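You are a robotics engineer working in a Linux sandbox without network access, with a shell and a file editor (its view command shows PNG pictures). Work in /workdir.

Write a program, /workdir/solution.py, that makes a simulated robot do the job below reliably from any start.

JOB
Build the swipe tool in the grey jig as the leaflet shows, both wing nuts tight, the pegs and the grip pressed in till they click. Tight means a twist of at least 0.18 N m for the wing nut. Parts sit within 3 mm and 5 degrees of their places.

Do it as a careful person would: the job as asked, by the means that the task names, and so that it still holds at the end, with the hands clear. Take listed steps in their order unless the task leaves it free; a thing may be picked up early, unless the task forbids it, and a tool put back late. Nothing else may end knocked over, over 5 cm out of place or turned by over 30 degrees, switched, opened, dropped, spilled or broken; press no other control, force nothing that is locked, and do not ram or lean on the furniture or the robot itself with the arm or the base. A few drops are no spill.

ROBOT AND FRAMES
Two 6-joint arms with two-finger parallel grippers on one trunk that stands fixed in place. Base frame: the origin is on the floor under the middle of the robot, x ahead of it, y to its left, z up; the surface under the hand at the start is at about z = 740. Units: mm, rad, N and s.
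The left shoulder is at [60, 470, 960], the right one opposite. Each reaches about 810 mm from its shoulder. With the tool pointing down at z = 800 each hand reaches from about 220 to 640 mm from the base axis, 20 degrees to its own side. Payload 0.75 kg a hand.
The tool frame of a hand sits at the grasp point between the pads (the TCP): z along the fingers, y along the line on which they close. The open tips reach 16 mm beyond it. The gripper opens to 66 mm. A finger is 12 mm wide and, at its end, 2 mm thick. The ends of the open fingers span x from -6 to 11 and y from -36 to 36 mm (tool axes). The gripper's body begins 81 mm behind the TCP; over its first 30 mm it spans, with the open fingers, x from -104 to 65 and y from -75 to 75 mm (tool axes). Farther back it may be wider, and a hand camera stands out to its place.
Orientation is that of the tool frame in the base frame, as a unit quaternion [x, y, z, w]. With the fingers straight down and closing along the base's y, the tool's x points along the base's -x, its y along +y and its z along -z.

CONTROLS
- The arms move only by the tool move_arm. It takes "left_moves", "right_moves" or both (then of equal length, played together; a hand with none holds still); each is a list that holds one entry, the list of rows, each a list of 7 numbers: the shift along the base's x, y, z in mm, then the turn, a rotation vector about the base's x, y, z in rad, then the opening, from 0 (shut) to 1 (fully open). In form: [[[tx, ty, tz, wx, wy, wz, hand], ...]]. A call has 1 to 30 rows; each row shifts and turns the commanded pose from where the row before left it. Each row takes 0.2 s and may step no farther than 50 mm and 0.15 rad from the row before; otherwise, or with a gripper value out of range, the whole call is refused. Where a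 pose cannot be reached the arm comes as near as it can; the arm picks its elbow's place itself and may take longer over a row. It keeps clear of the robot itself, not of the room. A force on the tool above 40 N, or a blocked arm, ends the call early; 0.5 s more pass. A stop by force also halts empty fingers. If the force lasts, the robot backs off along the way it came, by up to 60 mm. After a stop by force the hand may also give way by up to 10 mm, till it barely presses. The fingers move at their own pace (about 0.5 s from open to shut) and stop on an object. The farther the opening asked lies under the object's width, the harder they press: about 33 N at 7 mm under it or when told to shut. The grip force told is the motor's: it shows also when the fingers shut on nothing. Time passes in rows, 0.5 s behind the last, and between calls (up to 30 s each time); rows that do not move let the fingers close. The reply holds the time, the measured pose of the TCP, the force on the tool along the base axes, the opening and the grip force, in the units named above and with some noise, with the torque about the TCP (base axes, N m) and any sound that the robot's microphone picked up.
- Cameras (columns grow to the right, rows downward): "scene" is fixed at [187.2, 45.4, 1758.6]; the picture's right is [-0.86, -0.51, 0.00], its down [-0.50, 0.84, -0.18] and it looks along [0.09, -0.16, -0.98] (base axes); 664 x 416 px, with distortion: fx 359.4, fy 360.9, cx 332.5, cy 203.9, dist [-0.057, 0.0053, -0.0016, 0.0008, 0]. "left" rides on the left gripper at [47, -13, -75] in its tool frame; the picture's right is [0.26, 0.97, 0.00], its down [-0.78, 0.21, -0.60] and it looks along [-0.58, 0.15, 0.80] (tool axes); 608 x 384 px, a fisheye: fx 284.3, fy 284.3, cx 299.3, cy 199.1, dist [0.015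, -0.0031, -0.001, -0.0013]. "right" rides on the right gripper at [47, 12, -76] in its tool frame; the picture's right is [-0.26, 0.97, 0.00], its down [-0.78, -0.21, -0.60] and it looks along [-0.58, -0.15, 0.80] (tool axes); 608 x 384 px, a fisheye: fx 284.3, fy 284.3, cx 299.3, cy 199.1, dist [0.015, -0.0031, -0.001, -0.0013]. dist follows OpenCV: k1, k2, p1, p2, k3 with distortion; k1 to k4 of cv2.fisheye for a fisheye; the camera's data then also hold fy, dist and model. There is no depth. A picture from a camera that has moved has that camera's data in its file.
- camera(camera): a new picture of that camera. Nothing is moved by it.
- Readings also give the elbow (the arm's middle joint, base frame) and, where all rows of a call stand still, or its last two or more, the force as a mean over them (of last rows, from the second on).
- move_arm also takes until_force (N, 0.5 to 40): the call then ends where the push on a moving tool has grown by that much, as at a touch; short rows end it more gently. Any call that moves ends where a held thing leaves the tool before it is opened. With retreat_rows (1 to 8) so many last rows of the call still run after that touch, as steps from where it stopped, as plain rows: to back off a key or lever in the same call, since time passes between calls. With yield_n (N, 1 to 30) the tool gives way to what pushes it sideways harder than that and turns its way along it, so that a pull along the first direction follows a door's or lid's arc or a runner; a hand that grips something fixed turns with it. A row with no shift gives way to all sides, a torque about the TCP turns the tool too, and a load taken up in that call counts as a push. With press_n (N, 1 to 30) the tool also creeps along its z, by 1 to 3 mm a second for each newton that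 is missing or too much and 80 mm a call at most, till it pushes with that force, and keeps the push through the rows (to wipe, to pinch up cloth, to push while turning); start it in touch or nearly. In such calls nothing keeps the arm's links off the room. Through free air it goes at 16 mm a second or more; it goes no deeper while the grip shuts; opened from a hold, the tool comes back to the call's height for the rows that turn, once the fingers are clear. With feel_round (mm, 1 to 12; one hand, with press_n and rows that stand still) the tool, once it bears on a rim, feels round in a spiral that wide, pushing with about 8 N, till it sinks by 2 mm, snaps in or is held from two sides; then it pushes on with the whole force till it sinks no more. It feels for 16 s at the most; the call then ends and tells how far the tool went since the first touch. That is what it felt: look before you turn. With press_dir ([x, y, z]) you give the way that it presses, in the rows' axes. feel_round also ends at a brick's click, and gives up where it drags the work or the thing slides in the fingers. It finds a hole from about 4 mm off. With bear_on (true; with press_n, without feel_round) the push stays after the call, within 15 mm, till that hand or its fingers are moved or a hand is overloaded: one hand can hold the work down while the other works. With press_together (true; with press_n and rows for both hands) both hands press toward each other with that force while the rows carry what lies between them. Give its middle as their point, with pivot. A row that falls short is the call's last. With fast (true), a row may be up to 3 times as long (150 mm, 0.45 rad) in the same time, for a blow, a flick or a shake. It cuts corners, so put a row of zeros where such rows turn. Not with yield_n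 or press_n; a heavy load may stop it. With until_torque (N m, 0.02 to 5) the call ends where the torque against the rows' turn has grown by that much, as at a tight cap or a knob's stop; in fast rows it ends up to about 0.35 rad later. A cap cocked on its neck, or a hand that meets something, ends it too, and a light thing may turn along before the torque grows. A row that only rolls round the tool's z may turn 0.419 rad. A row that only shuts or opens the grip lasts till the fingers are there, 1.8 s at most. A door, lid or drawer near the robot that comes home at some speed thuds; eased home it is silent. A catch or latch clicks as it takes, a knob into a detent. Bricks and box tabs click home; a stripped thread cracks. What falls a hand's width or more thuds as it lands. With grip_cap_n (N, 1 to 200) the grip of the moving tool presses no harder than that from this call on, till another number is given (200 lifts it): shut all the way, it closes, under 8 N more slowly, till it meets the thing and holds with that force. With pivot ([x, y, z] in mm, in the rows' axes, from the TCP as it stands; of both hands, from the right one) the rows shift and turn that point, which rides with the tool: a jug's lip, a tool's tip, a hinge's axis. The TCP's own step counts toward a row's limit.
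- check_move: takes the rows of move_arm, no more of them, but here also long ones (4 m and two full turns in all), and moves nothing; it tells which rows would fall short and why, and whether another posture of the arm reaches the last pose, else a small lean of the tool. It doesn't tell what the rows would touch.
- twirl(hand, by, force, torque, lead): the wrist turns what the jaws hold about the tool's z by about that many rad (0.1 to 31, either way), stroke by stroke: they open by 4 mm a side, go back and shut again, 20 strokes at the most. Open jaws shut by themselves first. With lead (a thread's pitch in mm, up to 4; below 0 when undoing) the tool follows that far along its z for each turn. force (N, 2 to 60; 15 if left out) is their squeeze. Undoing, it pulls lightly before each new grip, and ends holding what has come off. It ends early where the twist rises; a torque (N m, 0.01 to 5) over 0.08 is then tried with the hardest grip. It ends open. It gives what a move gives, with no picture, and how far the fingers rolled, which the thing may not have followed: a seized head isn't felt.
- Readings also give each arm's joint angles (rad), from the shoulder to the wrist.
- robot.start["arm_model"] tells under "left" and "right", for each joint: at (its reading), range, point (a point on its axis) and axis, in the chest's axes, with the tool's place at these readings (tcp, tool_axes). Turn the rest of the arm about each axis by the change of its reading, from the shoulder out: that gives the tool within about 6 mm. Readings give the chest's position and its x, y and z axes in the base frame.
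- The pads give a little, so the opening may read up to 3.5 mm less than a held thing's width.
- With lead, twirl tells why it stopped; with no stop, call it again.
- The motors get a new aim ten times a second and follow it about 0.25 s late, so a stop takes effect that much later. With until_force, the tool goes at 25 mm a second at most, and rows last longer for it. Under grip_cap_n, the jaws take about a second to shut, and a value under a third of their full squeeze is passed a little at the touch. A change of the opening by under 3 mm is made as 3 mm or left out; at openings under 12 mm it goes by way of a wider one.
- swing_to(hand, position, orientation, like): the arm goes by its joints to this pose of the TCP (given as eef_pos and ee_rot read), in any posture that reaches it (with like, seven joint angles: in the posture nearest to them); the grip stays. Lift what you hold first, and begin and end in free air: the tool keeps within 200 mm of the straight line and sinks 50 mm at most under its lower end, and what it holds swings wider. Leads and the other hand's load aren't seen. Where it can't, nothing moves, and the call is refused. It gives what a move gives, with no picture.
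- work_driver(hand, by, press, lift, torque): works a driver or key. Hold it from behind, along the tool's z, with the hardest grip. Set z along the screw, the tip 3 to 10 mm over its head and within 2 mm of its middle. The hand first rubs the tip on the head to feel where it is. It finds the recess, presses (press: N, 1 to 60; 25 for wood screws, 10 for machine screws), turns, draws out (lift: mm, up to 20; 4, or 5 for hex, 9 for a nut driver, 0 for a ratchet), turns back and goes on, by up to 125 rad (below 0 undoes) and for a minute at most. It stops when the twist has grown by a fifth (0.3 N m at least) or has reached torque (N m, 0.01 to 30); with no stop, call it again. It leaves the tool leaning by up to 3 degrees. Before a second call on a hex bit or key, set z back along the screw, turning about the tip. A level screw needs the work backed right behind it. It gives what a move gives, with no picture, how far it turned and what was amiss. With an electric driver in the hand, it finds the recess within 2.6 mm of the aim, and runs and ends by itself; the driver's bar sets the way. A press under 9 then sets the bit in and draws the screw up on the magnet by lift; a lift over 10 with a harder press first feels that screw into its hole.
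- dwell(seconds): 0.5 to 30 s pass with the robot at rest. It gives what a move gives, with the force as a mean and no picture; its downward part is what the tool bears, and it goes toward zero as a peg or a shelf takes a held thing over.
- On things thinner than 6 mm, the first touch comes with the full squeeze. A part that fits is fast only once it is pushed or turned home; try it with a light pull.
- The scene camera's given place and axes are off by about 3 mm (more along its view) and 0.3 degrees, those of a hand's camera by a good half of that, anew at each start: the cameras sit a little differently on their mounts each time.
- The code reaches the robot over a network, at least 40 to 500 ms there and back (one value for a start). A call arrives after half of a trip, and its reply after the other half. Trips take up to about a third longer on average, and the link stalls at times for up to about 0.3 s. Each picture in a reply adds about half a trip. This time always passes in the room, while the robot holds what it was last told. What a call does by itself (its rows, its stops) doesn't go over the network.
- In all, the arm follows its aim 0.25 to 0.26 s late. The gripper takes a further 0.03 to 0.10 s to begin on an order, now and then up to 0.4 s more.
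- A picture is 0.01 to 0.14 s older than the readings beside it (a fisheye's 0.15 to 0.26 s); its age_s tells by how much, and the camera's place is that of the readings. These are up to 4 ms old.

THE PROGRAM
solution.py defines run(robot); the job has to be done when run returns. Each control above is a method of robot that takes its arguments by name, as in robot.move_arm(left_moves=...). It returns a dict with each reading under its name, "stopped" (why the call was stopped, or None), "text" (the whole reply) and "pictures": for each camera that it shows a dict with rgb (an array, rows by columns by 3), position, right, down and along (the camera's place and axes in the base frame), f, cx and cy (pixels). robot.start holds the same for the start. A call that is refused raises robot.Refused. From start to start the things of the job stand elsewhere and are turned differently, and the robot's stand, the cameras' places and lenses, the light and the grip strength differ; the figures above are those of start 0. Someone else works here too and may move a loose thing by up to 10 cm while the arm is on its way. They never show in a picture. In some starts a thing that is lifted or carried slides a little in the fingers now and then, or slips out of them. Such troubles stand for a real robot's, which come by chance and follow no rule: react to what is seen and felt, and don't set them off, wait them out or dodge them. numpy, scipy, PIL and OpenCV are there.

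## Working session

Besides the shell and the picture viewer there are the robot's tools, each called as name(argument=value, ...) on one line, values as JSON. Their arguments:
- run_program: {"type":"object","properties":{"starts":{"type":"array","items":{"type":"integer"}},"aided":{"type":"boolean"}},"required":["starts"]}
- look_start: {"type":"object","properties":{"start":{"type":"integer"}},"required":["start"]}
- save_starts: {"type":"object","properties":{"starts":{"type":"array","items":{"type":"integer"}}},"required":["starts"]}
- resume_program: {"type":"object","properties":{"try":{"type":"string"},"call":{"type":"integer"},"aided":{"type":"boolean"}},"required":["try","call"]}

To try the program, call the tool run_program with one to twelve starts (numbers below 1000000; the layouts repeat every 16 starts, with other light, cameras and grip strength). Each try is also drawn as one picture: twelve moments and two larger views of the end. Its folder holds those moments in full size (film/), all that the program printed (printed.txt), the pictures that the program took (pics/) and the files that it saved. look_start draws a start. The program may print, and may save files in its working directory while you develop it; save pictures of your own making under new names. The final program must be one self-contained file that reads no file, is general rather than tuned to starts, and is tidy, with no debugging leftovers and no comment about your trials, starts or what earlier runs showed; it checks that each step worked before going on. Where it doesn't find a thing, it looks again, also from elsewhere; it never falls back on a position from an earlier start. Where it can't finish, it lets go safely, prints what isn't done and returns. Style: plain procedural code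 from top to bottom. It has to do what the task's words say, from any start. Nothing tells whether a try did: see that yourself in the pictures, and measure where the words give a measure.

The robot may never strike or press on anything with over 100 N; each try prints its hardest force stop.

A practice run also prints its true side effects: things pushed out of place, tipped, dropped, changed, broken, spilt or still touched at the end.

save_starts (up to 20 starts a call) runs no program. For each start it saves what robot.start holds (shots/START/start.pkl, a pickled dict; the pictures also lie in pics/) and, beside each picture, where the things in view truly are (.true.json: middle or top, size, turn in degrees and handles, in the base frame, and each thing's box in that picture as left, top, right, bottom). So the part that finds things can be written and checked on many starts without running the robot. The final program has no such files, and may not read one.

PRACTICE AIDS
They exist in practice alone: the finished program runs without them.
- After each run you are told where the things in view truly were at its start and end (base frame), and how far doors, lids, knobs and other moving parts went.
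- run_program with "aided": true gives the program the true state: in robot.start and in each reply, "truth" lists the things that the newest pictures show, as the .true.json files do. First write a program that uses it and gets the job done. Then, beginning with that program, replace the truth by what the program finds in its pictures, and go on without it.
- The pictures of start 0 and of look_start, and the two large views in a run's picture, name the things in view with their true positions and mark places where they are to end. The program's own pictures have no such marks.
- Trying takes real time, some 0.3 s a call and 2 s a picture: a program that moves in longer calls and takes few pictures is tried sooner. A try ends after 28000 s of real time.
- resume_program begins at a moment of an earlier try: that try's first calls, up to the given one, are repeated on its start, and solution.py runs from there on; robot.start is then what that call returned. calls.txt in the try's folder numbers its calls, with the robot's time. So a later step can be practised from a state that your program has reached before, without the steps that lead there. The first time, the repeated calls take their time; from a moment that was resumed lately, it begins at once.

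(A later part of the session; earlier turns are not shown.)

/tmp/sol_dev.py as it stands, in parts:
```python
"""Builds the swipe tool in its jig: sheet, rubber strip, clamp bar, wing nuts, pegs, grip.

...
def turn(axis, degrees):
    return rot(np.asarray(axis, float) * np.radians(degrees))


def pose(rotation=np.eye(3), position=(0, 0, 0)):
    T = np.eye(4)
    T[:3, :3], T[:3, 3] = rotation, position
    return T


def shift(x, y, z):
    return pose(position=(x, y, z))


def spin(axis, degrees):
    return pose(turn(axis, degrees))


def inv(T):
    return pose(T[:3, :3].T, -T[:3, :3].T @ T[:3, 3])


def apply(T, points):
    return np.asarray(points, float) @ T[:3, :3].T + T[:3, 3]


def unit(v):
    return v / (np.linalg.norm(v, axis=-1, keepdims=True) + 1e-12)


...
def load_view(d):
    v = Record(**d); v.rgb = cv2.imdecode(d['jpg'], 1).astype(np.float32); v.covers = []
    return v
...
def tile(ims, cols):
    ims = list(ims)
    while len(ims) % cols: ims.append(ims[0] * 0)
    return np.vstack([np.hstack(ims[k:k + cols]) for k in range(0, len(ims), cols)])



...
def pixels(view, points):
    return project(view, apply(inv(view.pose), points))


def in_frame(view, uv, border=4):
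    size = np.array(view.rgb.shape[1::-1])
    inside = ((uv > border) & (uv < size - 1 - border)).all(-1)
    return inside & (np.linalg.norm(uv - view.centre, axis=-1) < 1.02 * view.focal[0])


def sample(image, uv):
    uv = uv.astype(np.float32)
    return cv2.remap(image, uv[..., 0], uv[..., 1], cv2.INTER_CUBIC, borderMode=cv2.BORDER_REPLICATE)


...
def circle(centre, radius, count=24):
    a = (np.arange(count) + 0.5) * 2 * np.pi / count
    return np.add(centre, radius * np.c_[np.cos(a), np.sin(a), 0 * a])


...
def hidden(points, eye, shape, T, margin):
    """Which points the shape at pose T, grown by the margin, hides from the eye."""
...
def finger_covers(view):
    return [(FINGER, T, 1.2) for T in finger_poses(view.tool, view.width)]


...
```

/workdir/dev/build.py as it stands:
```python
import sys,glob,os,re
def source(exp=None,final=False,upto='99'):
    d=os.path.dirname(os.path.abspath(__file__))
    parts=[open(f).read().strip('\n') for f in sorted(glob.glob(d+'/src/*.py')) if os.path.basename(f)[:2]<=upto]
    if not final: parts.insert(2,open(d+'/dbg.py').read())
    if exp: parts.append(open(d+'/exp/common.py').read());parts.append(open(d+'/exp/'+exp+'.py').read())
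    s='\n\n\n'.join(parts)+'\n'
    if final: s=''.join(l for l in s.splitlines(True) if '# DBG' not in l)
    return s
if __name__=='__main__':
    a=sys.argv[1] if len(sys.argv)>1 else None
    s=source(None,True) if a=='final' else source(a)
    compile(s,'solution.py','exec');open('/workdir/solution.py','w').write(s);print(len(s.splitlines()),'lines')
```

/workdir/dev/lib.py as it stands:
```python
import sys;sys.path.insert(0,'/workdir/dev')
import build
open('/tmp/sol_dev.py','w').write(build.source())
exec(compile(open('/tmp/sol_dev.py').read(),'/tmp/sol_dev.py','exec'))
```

View /tmp/m.png

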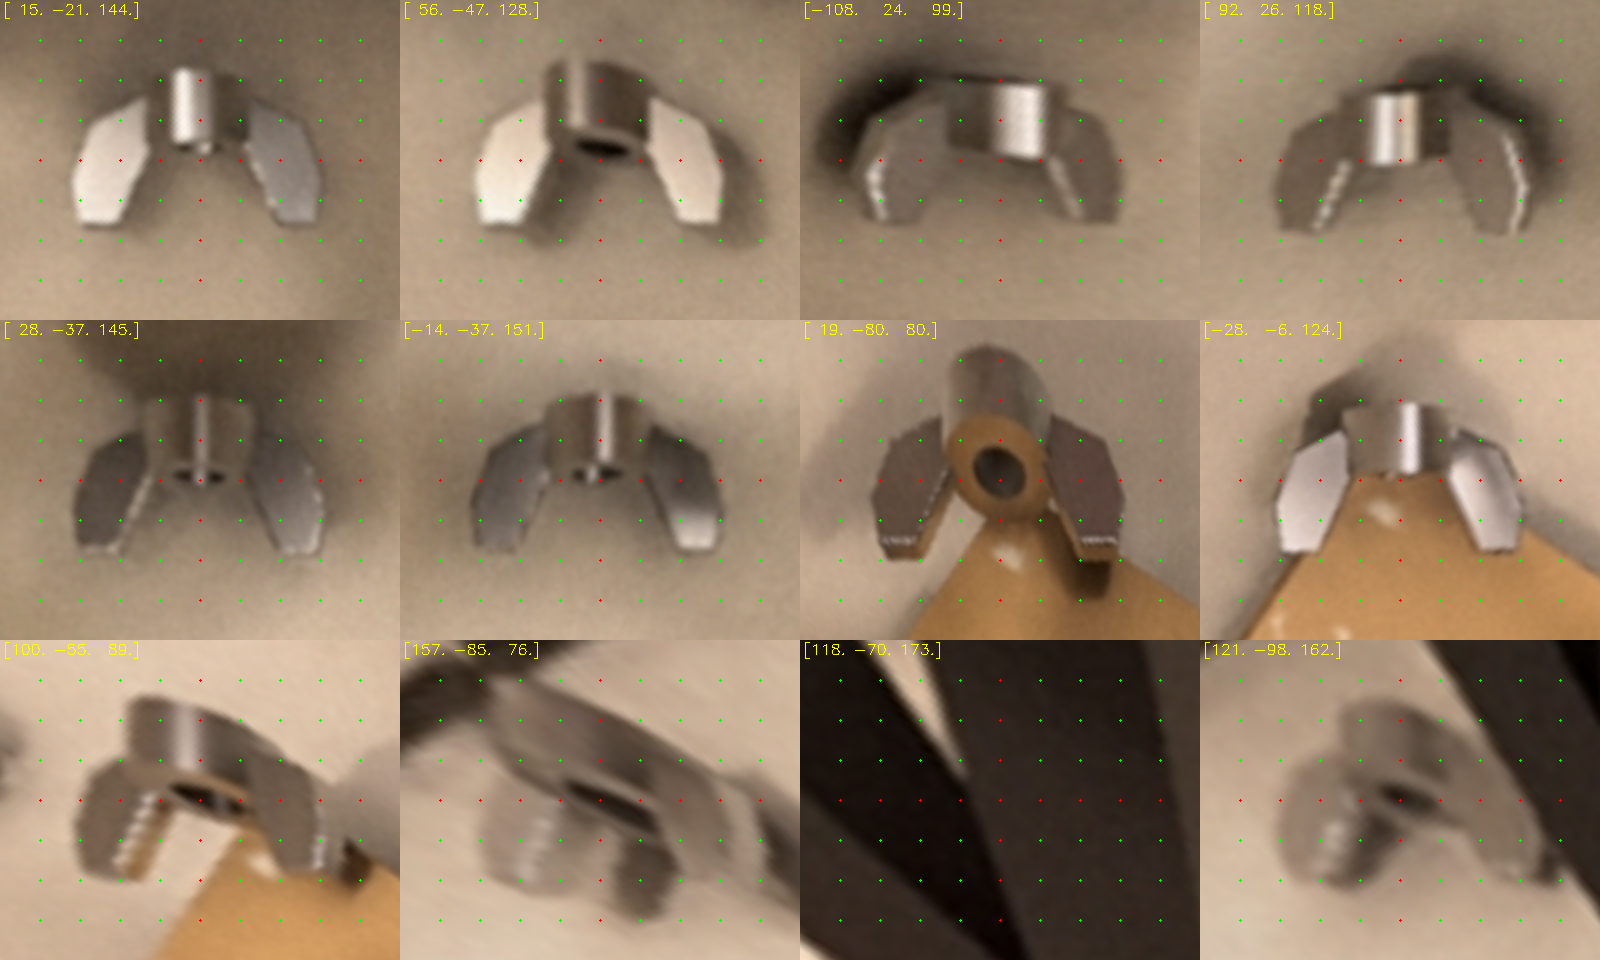

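```bash
cd /workdir/dev && cat > /tmp/c.py <<'E'
exec(open('/workdir/dev/lib.py').read())
def rect(v,T,s,w,h,st):
    a,b=np.meshgrid((np.arange(w)-w//2)/s,(h//2-np.arange(h))/s)
    im=np.ascontiguousarray(sample(v.rgb,pixels(v,apply(T,np.stack([a,b,0*a],-1))))[...,::-1].clip(0,255).astype(np.uint8))
    for x in range(-100,101,st):
        for y in range(-100,101,st): cv2.circle(im,(int(w//2+s*x),int(h//2-s*y)),1,(0,255,0) if x and y else (0,0,255),-1)
    cv2.putText(im,str(apply(inv(T),v.pose[:3,3]).round()),(3,14),0,.5,(0,255,255),1);return im
def near(V,T,n): return sorted([v for v in V if in_frame(v,pixels(v,T[:3,3]),30) and not any(hidden(T[None,:3,3],v.pose[:3,3],s,P,4)[0] for s,P,_ in finger_covers(v))],key=lambda v:np.linalg.norm(v.pose[:3,3]-T[:3,3]))[:n]
A=[];B=[];C=[]
for nm in('004_start3','004_start15'):
    V,tr,J=pickle.load(open(f'/workdir/dev/views_{nm}.pkl','rb'));V=[load_view(v) for v in V];F=J@shift(-495.5,25,-760)
    for t in tr:
        if 'yaw' not in t: continue
        T=F@pose(turn(Z,t['yaw']),t['centre'])
        if t['name']=='guide peg': A+=[rect(v,T,7,200,280,5) for v in near(V,T,2)]
        if t['name']=='teal grip' and nm=='004_start3':
            for v in sorted(near(V,T,30),key=lambda v:-abs(unit(apply(inv(T),v.pose[:3,3]))[0]))[:2]: B+=[rect(v,T@spin(Z,90)@spin(X,90),3.5,400,240,10)]
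            for v in near(V,T,2): B+=[rect(v,T@spin(Z,90)@shift(0,0,11),3.5,400,240,10)]
        if t['name'] in('swipe sheet','rubber strip','clamp bar') and nm=='004_start3': C+=[rect(near(V,T,1)[0],T@shift(0,0,t['size'][2]/2),3.8,533,260,10)]
print(len(A),len(B),len(C))
C=np.hstack(C);cv2.imwrite('/tmp/m.png',np.vstack([tile(A,8),tile(B,4),np.pad(C,((0,0),(0,1),(0,0)))]))
E
python3 /tmp/c.py
```

```text
8 4 3
```

View /tmp/m.png

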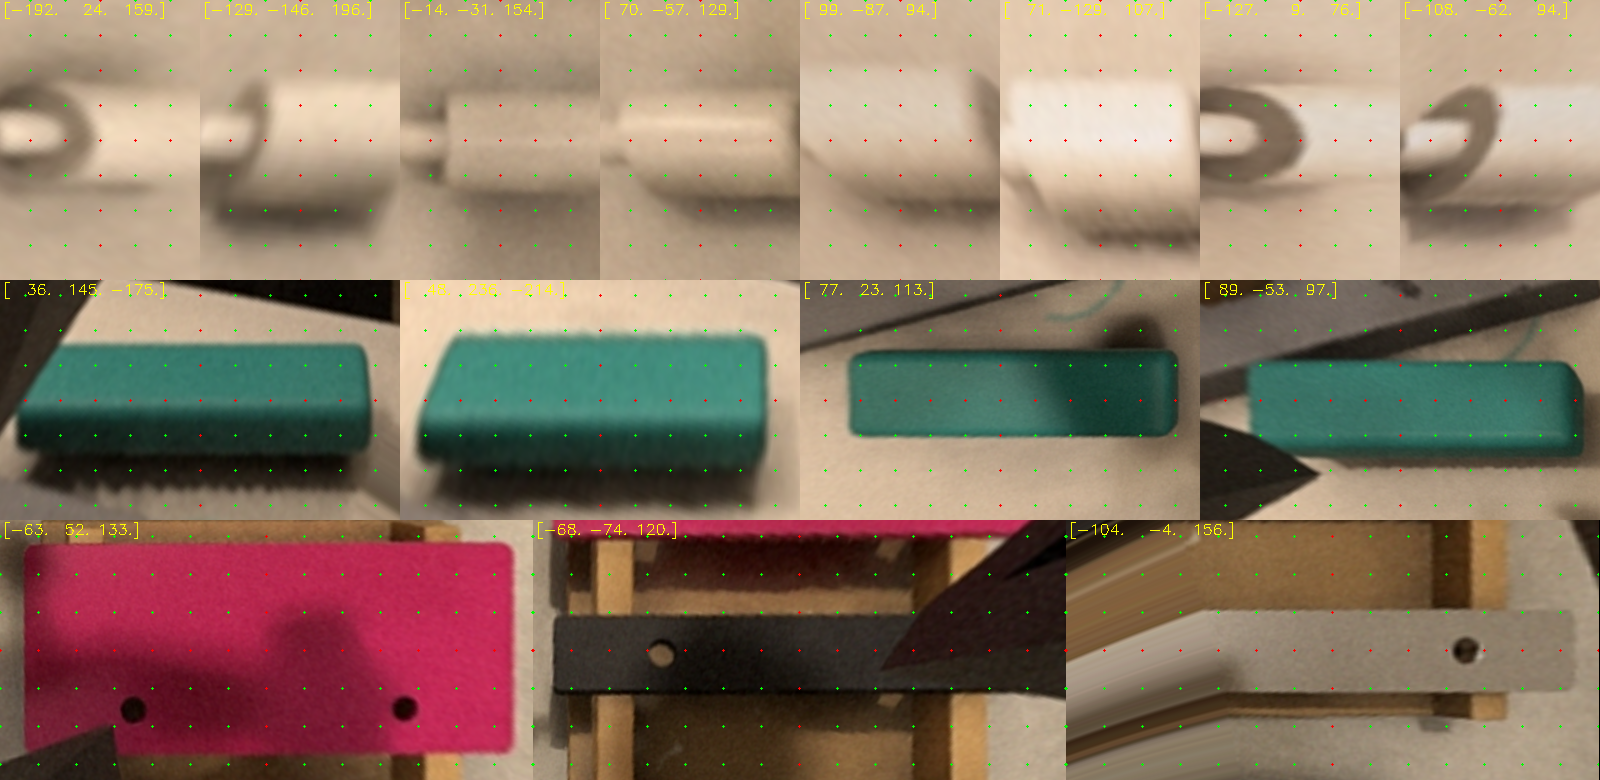

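```bash
cd /workdir/dev; ls; ls src exp; wc -l src/*; cat src/00_head.py src/10_math.py src/20_arm.py
```

```text
base0.py
build.py
cam.py
dbg.py
edge0.py
exp
kin.py
lib.py
mont.py
src
sub.py
views_004_start15.pkl
views_004_start3.pkl
exp:
common.py
e5.py
e7.py

src:
00_head.py
10_math.py
20_arm.py
30_cam.py
35_shapes.py
37_hand.py
40_calib.py
45_find.py
50_move.py
   22 src/00_head.py
   71 src/10_math.py
  189 src/20_arm.py
  160 src/30_cam.py
   25 src/35_shapes.py
   20 src/37_hand.py
  106 src/40_calib.py
   66 src/45_find.py
   21 src/50_move.py
  680 total
"""Builds the swipe tool in its jig: sheet, rubber strip, clamp bar, wing nuts, pegs, grip.

The jig serves as a calibration target: every hand-camera picture of it refines the arms' joint
offsets, so that all poses here are true poses in the base frame (mm, rad). Parts are located by
fitting their edges to the pictures.
"""
from types import SimpleNamespace as Record

import cv2
import numpy as np
from scipy.spatial import ConvexHull
from scipy.spatial.transform import Rotation

X, Y, Z = np.eye(3)
DOWN = np.diag([-1.0, 1.0, -1.0])
TABLE = 740.0

world = Record()


class Failed(Exception):
    """A step did not work."""
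# ---------------------------------------------------------------- poses

def rot(vector):
    return cv2.Rodrigues(np.asarray(vector, float))[0]


def turn(axis, degrees):
    return rot(np.asarray(axis, float) * np.radians(degrees))


def pose(rotation=np.eye(3), position=(0, 0, 0)):
    T = np.eye(4)
    T[:3, :3], T[:3, 3] = rotation, position
    return T


def shift(x, y, z):
    return pose(position=(x, y, z))


def spin(axis, degrees):
    return pose(turn(axis, degrees))


def inv(T):
    return pose(T[:3, :3].T, -T[:3, :3].T @ T[:3, 3])


def apply(T, points):
    return np.asarray(points, float) @ T[:3, :3].T + T[:3, 3]


def unit(v):
    return v / (np.linalg.norm(v, axis=-1, keepdims=True) + 1e-12)


def gap(A, B):
    """Shift and rotation vector that lead from pose B to pose A."""
    return np.r_[A[:3, 3] - B[:3, 3], Rotation.from_matrix(A[:3, :3] @ B[:3, :3].T).as_rotvec()]


def small(twist):
    return pose(rot(twist[3:]), twist[:3])


def blend(A, B, share):
    d = gap(B, A) * share
    return pose(rot(d[3:]) @ A[:3, :3], A[:3, 3] + d[:3])


def adjoint(T):
    """Carries a twist from the frame T to the frame that T is given in."""
    R = T[:3, :3]
    return np.block([[R, np.cross(T[:3, 3], R.T).T], [np.zeros((3, 3)), R]])


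def facing(heading, lean=0.0, roll=0.0):
    """Tool pointing down, its tip leaning towards the heading (camera side low), all in degrees."""
    return turn(Z, heading) @ turn(Y, -lean) @ turn(X, roll) @ DOWN


def bearing(v):
    return np.degrees(np.arctan2(v[1], v[0]))


def angle(a, b):
    return np.degrees(np.arccos(np.clip(unit(a) @ unit(b), -1, 1)))


def wrap(degrees, period=360):
    return (degrees + period / 2) % period - period / 2
# ---------------------------------------------------------------- arms

JOINT_AXES = (2, 1, 1, 2, 1, 2)
JOINT_LOW = np.array([-2.8, -1.3, 0.42, -2.7, 0.22, -2.9])
JOINT_HIGH = np.array([2.8, 1.3, 2.6, 2.7, 2.05, 2.9])
FULL_OPEN = 66.0


def chain(arm, angles):
    """Nominal tool pose, and the twist of each joint, for the given joint angles."""
    R, point, twists = np.eye(3), arm.shoulder, np.zeros((6, 6))
    for i, length in enumerate((0, arm.upper, arm.fore, 0, 0, arm.hand)):
        a = R[:, JOINT_AXES[i]]
        twists[:, i] = (point[1] * a[2] - point[2] * a[1], point[2] * a[0] - point[0] * a[2],
                        point[0] * a[1] - point[1] * a[0], *a)
        R = rot(a * angles[i]) @ R
        point = point + length * R[:, 2]
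    return pose(R, point), twists


def nominal_pose(arm, angles):
    return chain(arm, angles)[0]


def nominal_angles(arm, T):
    """Elbow-up joint angles for one nominal tool pose or a stack of them."""
    d = T[..., :3, 3] - arm.hand * T[..., :3, 2] - arm.shoulder
    a0, out = np.arctan2(d[..., 1], d[..., 0]), np.hypot(d[..., 0], d[..., 1])
    cosine = (out ** 2 + d[..., 2] ** 2 - arm.upper ** 2 - arm.fore ** 2) / (2 * arm.upper * arm.fore)
    a2 = np.arccos(np.clip(cosine, -1, 1))
    a1 = np.arctan2(out, d[..., 2]) - np.arctan2(arm.fore * np.sin(a2), arm.upper + arm.fore * np.cos(a2))
    c0, s0, c, s = np.cos(a0), np.sin(a0), np.cos(a1 + a2), np.sin(a1 + a2)
    back = np.stack([c0 * c, s0 * c, -s, -s0, c0, 0 * c, c0 * s, s0 * s, c], -1)
    M = back.reshape(a0.shape + (3, 3)) @ T[..., :3, :3]
    return np.stack([a0, a1, a2, np.arctan2(M[..., 1, 2], M[..., 0, 2]),
                     np.arccos(np.clip(M[..., 2, 2], -1, 1)), np.arctan2(M[..., 2, 1], -M[..., 2, 0])], -1)


def footing(arm):
    """How the whole arm truly stands, against its nominal place."""
    return shift(*arm.shoulder) @ small(world.state[arm.states[18:]]) @ shift(*-arm.shoulder)


def tool_at(arm, angles):
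    return footing(arm) @ nominal_pose(arm, angles)


def angles_for(arm, T):
    return nominal_angles(arm, inv(footing(arm)) @ T)


def slack(angles):
    """Distance of joint angles from the nearest limit; negative where a pose is out of reach."""
    return np.minimum(angles - JOINT_LOW, JOINT_HIGH - angles).min(-1)


def read_pose(name, reply):
    return pose(Rotation.from_quat(reply[name + "_ee_rot"]).as_matrix(), reply[name + "_eef_pos"])


def make_arm(name, index, start):
    model = start["arm_model"][name]
    chest = pose(np.array(start["chest axes"]).T, start["chest position"])
    shoulder, elbow, wrist, tcp = apply(chest, model["point"] + [model["tcp"]])[[1, 3, 5, 7]]
    arm = Record(name=name, shoulder=shoulder, upper=np.linalg.norm(elbow - shoulder),
                 fore=np.linalg.norm(wrist - elbow), hand=np.linalg.norm(tcp - wrist),
                 side=np.sign(shoulder[1]), states=24 * index + np.arange(24), held=None)
    reading = pose(Rotation.from_matrix(chest[:3, :3] @ np.transpose(model["tool_axes"])).as_matrix(), tcp)
    arm.mount = inv(reading) @ camera_pose(start["pictures"][name])
    arm.reading = arm.aim = arm.last_look = nominal_angles(arm, reading)
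    arm.width = arm.opening = FULL_OPEN
    arm.way = np.zeros(6)
    arm.droop = np.array([0, -0.015, 0, 0, 0, 0])
    arm.play = np.array([0.002, 0.014, 0.009, 0.0035, 0.005, 0.003])
    arm.doubt = np.tile(np.diag([0.01, 0.002]) ** 2, (6, 1, 1))
    arm.command = nominal_pose(arm, arm.reading + arm.droop)
    return arm


def offsets(arm, reading):
    """True minus read joint angles; the local part fades away from where it was last seen."""
    state = world.state[arm.states]
    return state[:6] + state[12:18] * np.exp(-np.linalg.norm(reading - arm.last_look) / LOCAL_RANGE)


def true_angles(arm):
    return arm.reading + offsets(arm, arm.reading)


def tool(arm):
    return tool_at(arm, true_angles(arm))


def note(reply):
    for arm in world.arms:
        arm.reading = nominal_angles(arm, read_pose(arm.name, reply))
        arm.width = reply[arm.name + "_width"]
    world.reply = reply


def send(arm, commands, **options):
    """Plays commanded poses, one to a row, at the arm's present opening."""
    rows = []
    for T in commands:
        step = gap(T, arm.command)
        parts = int(np.ceil(max(np.linalg.norm(step[:3]) / 48, np.linalg.norm(step[3:]) / 0.14, 1)))
        rows += [[*map(float, step / parts), float(np.clip(arm.opening / FULL_OPEN, 0, 1))]] * parts
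        arm.command = T
    heard = ""
    for first in range(0, len(rows), 30):
        reply = world.robot.move_arm(**{arm.name + "_moves": [rows[first:first + 30]]}, **options)
        note(reply)
        heard += reply["text"]
        trace(arm, rows[first:first + 30], reply)  # DBG
        if reply["stopped"]:
            arm.aim, arm.way = arm.reading, np.zeros(6)
            arm.command = nominal_pose(arm, arm.reading + arm.droop)
            arm.doubt[:, 0, 0] += 0.01 ** 2
            break
    return Record(stopped=reply["stopped"], text=heard)


def learn_play(arm, before):
    """Each joint trails its command by droop + way * play; both are tracked from the readings."""
    lag, travel = nominal_angles(arm, arm.command) - arm.reading, arm.reading - before
    arm.doubt += np.linalg.norm(travel) * np.diag([0.004, 0.0015]) ** 2 + np.diag([3e-4, 1e-4]) ** 2
    for j in np.flatnonzero((arm.way != 0) & (abs(arm.aim - arm.reading) < 0.03)):
        h = np.array([1, arm.way[j]])
        miss = lag[j] - h @ (arm.droop[j], arm.play[j])
        if travel[j] * arm.way[j] > 0.001 or miss * arm.way[j] > 0:
            gain = arm.doubt[j] @ h / (h @ arm.doubt[j] @ h + 0.0008 ** 2)
            arm.droop[j] += gain[0] * miss
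            arm.play[j] = np.clip(arm.play[j] + gain[1] * miss, 0.001, 0.03)
            arm.doubt[j] -= np.outer(gain, h @ arm.doubt[j])


def drive(arm, path, rest=1, free=True, **options):
    """Follows true joint angles, leading each joint by its play in the way that it turns."""
    before, commands = arm.reading, []
    for angles in path:
        aim = angles - offsets(arm, angles - world.state[arm.states[:6]])
        arm.way = np.where(abs(aim - arm.aim) > 3e-4, np.sign(aim - arm.aim), arm.way)
        arm.aim = aim
        commands.append(nominal_pose(arm, aim + arm.droop + arm.way * arm.play))
    result = send(arm, commands + commands[-1:] * rest, **options)
    if free and not result.stopped:
        learn_play(arm, before)
    return result


def line(arm, A, B, step=25.0):
    """Joint angles along the straight way between two tool poses."""
    d = gap(B, A)
    rows = int(np.ceil(max(np.linalg.norm(d[:3]), 250 * np.linalg.norm(d[3:]), 1e-3) / step))
    return angles_for(arm, np.array([blend(A, B, (k + 1) / rows) for k in range(rows)]))


def sweep(arm, a, b):
    """Joint angles along the straight way between two postures."""
    rows = int(np.ceil(max((abs(b - a) * [600, 600, 500, 250, 300, 250]).max(), 1) / 28))
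    return a + np.outer(np.arange(1, rows + 1) / rows, b - a)


def settle(arm, T, tolerance=0.5, tries=4):
    """Corrects by the readings until the tool is at T."""
    for _ in range(tries):
        d = gap(T, tool(arm))
        if max(np.linalg.norm(d[:3]), 60 * np.linalg.norm(d[3:])) < tolerance:
            break
        arm.aim = arm.reading
        drive(arm, [angles_for(arm, T)])


def move(arm, T, step=25.0, tolerance=None, **options):
    """Moves the tool straight to T."""
    arm.aim = arm.reading
    path = line(arm, tool(arm), T, step)
    if slack(path).min() < -0.1:
        raise Failed(f"the {arm.name} arm cannot reach that far")
    result = drive(arm, path, **options)
    if tolerance and not result.stopped:
        settle(arm, T, tolerance)
    return result


def set_fingers(arm, opening, force=200, rows=3):
    arm.opening = opening
    send(arm, [arm.command] * rows, grip_cap_n=force)
    return arm.width
```

```bash
cd /workdir/dev; cat src/30_cam.py src/35_shapes.py src/37_hand.py
```

```text
# ---------------------------------------------------------------- cameras and edge fitting

def camera_pose(picture):
    U, _, V = np.linalg.svd(np.c_[picture["right"], picture["down"], picture["along"]])
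    return pose(U @ V, picture["position"])


def project(view, points):
    """Pixels of points given in the frame of a fisheye camera."""
    r = np.hypot(points[..., 0], points[..., 1]) + 1e-9
    t = np.arctan2(r, points[..., 2])
    scale = t * np.polyval(view.lens, np.minimum(t, 1.5) ** 2) / r
    return view.centre + view.focal * scale[..., None] * points[..., :2]


def pixels(view, points):
    return project(view, apply(inv(view.pose), points))


def in_frame(view, uv, border=4):
    size = np.array(view.rgb.shape[1::-1])
    inside = ((uv > border) & (uv < size - 1 - border)).all(-1)
    return inside & (np.linalg.norm(uv - view.centre, axis=-1) < 1.02 * view.focal[0])


def sample(image, uv):
    uv = uv.astype(np.float32)
    return cv2.remap(image, uv[..., 0], uv[..., 1], cv2.INTER_CUBIC, borderMode=cv2.BORDER_REPLICATE)


def edge(a, b, out, faces=(Z, Z), sharp=True, step=3.0, radius=0.0):
    """Samples of a straight edge: place, tangent, outward side, both face normals, sharpness, rounding."""
    a, b = np.array(a, float), np.array(b, float)
    count = max(1, round(np.linalg.norm(b - a) / step))
    points = a + np.outer((np.arange(count) + 0.5) / count, b - a)
    return np.c_[points, np.tile(np.r_[unit(b - a), out, faces[0], faces[1], sharp, radius], (count, 1))]


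def circle(centre, radius, count=24):
    a = (np.arange(count) + 0.5) * 2 * np.pi / count
    return np.add(centre, radius * np.c_[np.cos(a), np.sin(a), 0 * a])


def hole(centre, radius, up=Z):
    rim = circle(centre, radius * 1.035, 12)
    return np.vstack([edge(a, b, unit(centre - (a + b) / 2), (up, up)) for a, b in zip(rim, np.roll(rim, 1, 0))])


def box(x, y, z):
    return np.array([(a, b, c) for a in x for b in y for c in z], float)


def post(x, y, radius, low, high):
    return np.vstack([circle((x, y, low), radius), circle((x, y, high), radius)])


def hull_edges(points, step=1.5, crease=180, radius=0.0):
    """Edge samples of a convex solid; those bent by more than crease degrees show from the front too."""
    hull, found = ConvexHull(points), []
    for i, corners in enumerate(hull.simplices):
        for k, j in enumerate(hull.neighbors[i]):
            faces = hull.equations[i, :3], hull.equations[j, :3]
            bend = angle(*faces)
            if i < j and bend > 1:
                a, b = points[np.delete(corners, k)]
                found.append(edge(a, b, unit(faces[0] + faces[1]), faces, bend > crease, step, radius))
    return np.vstack(found)


def make_shape(solids, edges=None, key=None):
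    """A rigid shape made of convex solids; key is the colour in which it outshines its background."""
    planes = [np.unique(ConvexHull(points).equations.round(5), axis=0) for points in solids]
    return Record(solids=solids, planes=planes, edges=edges, key=key)


def hidden(points, eye, shape, T, margin):
    """Which points the shape at pose T, grown by the margin, hides from the eye."""
    back = inv(T)
    points, eye = apply(back, points), apply(back, eye)
    result = np.zeros(len(points), bool)
    for planes in shape.planes:
        height = points @ planes[:, :3].T + planes[:, 3] - margin
        rate = (eye - points) @ planes[:, :3].T
        crossing = -height / np.where(rate == 0, 1e-9, rate)
        enter = np.where(rate < 0, crossing, 0).max(1).clip(0)
        result |= enter < np.where(rate >= 0, crossing, 1).min(1).clip(None, 1)
    return result


def visible_edges(view, shape, T):
    eye, E = view.pose[:3, 3], shape.edges
    sight = apply(inv(T), eye) - E[:, :3]
    first, second = (sight * E[:, 9:12]).sum(1) > 0, (sight * E[:, 12:15]).sum(1) > 0
    E = E[(first != second) | (first & (E[:, 15] > 0))]
    points = apply(T, E[:, :3])
    shown = in_frame(view, pixels(view, points)) & ~hidden(points, eye, shape, T, -0.05)
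    for other, place, margin in view.covers:
        if other is not shape:
            shown[shown] = ~hidden(points[shown], eye, other, place, margin)
    return E[shown]


def edge_geometry(view, T, E):
    """Pixel, outward image normal and derivative by the shape's own twist for each edge sample."""
    relative = inv(view.pose) @ T
    points = apply(relative, E[:, :3])
    uv = project(view, points)
    D = np.stack([(project(view, points + 0.01 * axis) - uv) / 0.01 for axis in relative[:3, :3].T], -1)
    tangent = unit(np.einsum("nij,nj->ni", D, E[:, 3:6]))
    normal = np.c_[-tangent[:, 1], tangent[:, 0]]
    slope = np.einsum("ni,nij->nj", normal, D)
    side = np.where((slope * E[:, 6:9]).sum(1) < 0, -1, 1)[:, None]
    uv = uv + normal * side * E[:, 16:] * np.linalg.norm(slope, axis=1, keepdims=True)
    return uv, normal * side, np.c_[slope, np.cross(E[:, :3], slope)] * side


def find_edges(view, key, uv, normal, spread):
    """Offset and strength of the likeliest image edge along each normal."""
    steps = np.arange(-np.ceil(3 * spread) - 2, np.ceil(3 * spread) + 2.1, 0.5)
    along = normal[:, None, ::-1] * (-0.8, 0.8)
    probe = uv[:, None] + steps[:, None] * normal[:, None]
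    colours = sum(sample(view.rgb, probe + k * along) for k in (-1, 0, 1)) / 3
    light = colours ** 2 / (2 * colours.mean((1, 2), keepdims=True) + 20)
    fall, steps = light[:, :-2] - light[:, 2:], steps[1:-1]
    fall = np.sqrt((fall ** 2).mean(2)) if key is None else fall @ np.array(key, float)
    peaks = np.zeros_like(fall)
    peaks[:, 1:-1] = fall[:, 1:-1] * ((fall[:, 1:-1] >= fall[:, :-2]) & (fall[:, 1:-1] > fall[:, 2:]))
    merit = np.sqrt(peaks.clip(0)) * np.exp(-0.5 * (steps / (1.7 * spread)) ** 2)
    best, each = merit.argmax(1).clip(1, len(steps) - 2), np.arange(len(uv))
    a, b, c = fall[each, best - 1], fall[each, best], fall[each, best + 1]
    offset = steps[best] + 0.5 * np.clip(0.5 * (a - c) / np.minimum(a - 2 * b + c, -1e-6), -1, 1)
    return offset, np.where(merit.max(1) > 0, b, 0)


def fit(views, shape, guess, covariance, faint=10.0):
    """Fits the shape's edges to the views, held to the guess by its covariance (own-frame twist)."""
    T, stiffness, spread = guess, np.linalg.inv(covariance), None
    result = Record(pose=guess, information=np.zeros((6, 6)), count=0, share=0.0)
    for _ in range(10):
        seen = [(view, visible_edges(view, shape, T)) for view in views]
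        seen = [(view, *edge_geometry(view, T, E)) for view, E in seen if len(E) > 3]
        if not seen:
            break
        J = np.vstack([item[3] for item in seen])
        if spread is None:
            spread = np.clip(np.sqrt(((J @ covariance) * J).sum(1).mean()), 1.0, 9.0)
        offset, strength = np.hstack([find_edges(view, shape.key, uv, n, spread) for view, uv, n, _ in seen])
        drift, step = gap(inv(guess) @ T, np.eye(4)), np.zeros(6)
        for _ in range(5):
            miss = offset - J @ step
            weight = np.clip(strength / faint, 0, 1) ** 2 / (1 + (miss / (0.8 * spread)) ** 2) ** 2
            weighted = J.T * weight / (1.2 * spread) ** 2
            step = np.linalg.solve(weighted @ J + stiffness, weighted @ offset - stiffness @ drift)
        T = T @ small(step)
        good = (abs(offset - J @ step) < 0.9) & (strength > 0.4 * faint)
        result = Record(pose=T, information=weighted @ J, count=good.sum(), share=good.mean())
        if spread <= 0.6:
            break
        spread = max(0.6, 0.68 * spread)
    return result
# ---------------------------------------------------------------- shapes

STUD, PEG_HOLE, GRIP_HOLES = 36.0, 82.0, (-58.0, -122.0)


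def paddle_shape():
    edges = [edge((15, -91, 0), (15, 91, 0), X), edge((-150, -8, 0), (-150, 8, 0), -X)]
    for s in (-1, 1):
        edges += [edge((-15, 16 * s, 0), (-15, 91 * s, 0), -X), edge((-11, 95 * s, 0), (11, 95 * s, 0), s * Y),
                  edge((-143, 14 * s, 0), (-17, 14 * s, 0), s * Y), hole((0, PEG_HOLE * s, -0.85), 3.35)]
    edges += [hole((x, 0, -0.85), 3.35) for x in GRIP_HOLES]
    solids = [box((-15, 15), (-95, 95), (-8, -1)), box((-150, -15), (-14, 14), (-8, -1))]
    return make_shape(solids + [post(0, STUD * s, 3.5, 0, 25) for s in (-1, 1)], np.vstack(edges), (1, 0, 0))


def jig_shape():
    solids = [box((-168.25, 33.25), (-110.3, 110.3), (-20, -10.9))]
    edges = hull_edges(solids[0], 5, radius=1.75)
    for s in (-1, 1):
        solids += [box((-27, -15), (60 * s, 90 * s), (-8, 0)), box((-14, 14), (95 * s, 105 * s), (-8, 0)),
                   box((-145, -125), (14 * s, 24 * s), (-8, 0))]
    return make_shape(solids, edges[edges[:, 2] > -11], (-0.4, -0.4, -0.2))


PADDLE, JIG = paddle_shape(), jig_shape()
def finger_shape():
    """One finger; y counts outwards from the opening."""
    sections = ((14.6, -1.5, 8.5, 0.6, 2), (0, -7, 13, 1.8, 10), (-20, -16, 18, 3.3, 20.5), (-35, -22, 22, 4.5, 26))
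    wedge = np.vstack([box((x0, x1), (y0, y1), (z,)) for z, x0, x1, y0, y1 in sections])
    return make_shape([wedge, np.vstack([wedge[-4:], box((-28, 30), (6, 29), (-43, -58))])])


FINGER = finger_shape()


def finger_poses(T, width):
    return [T @ np.diag([1.0, s, 1, 1]) @ shift(0, width / 2, 0) for s in (1, -1)]


def finger_covers(view):
    return [(FINGER, T, 1.2) for T in finger_poses(view.tool, view.width)]


def covers(view):
    return finger_covers(view) + [(PADDLE, paddle_pose(), 1)]
```

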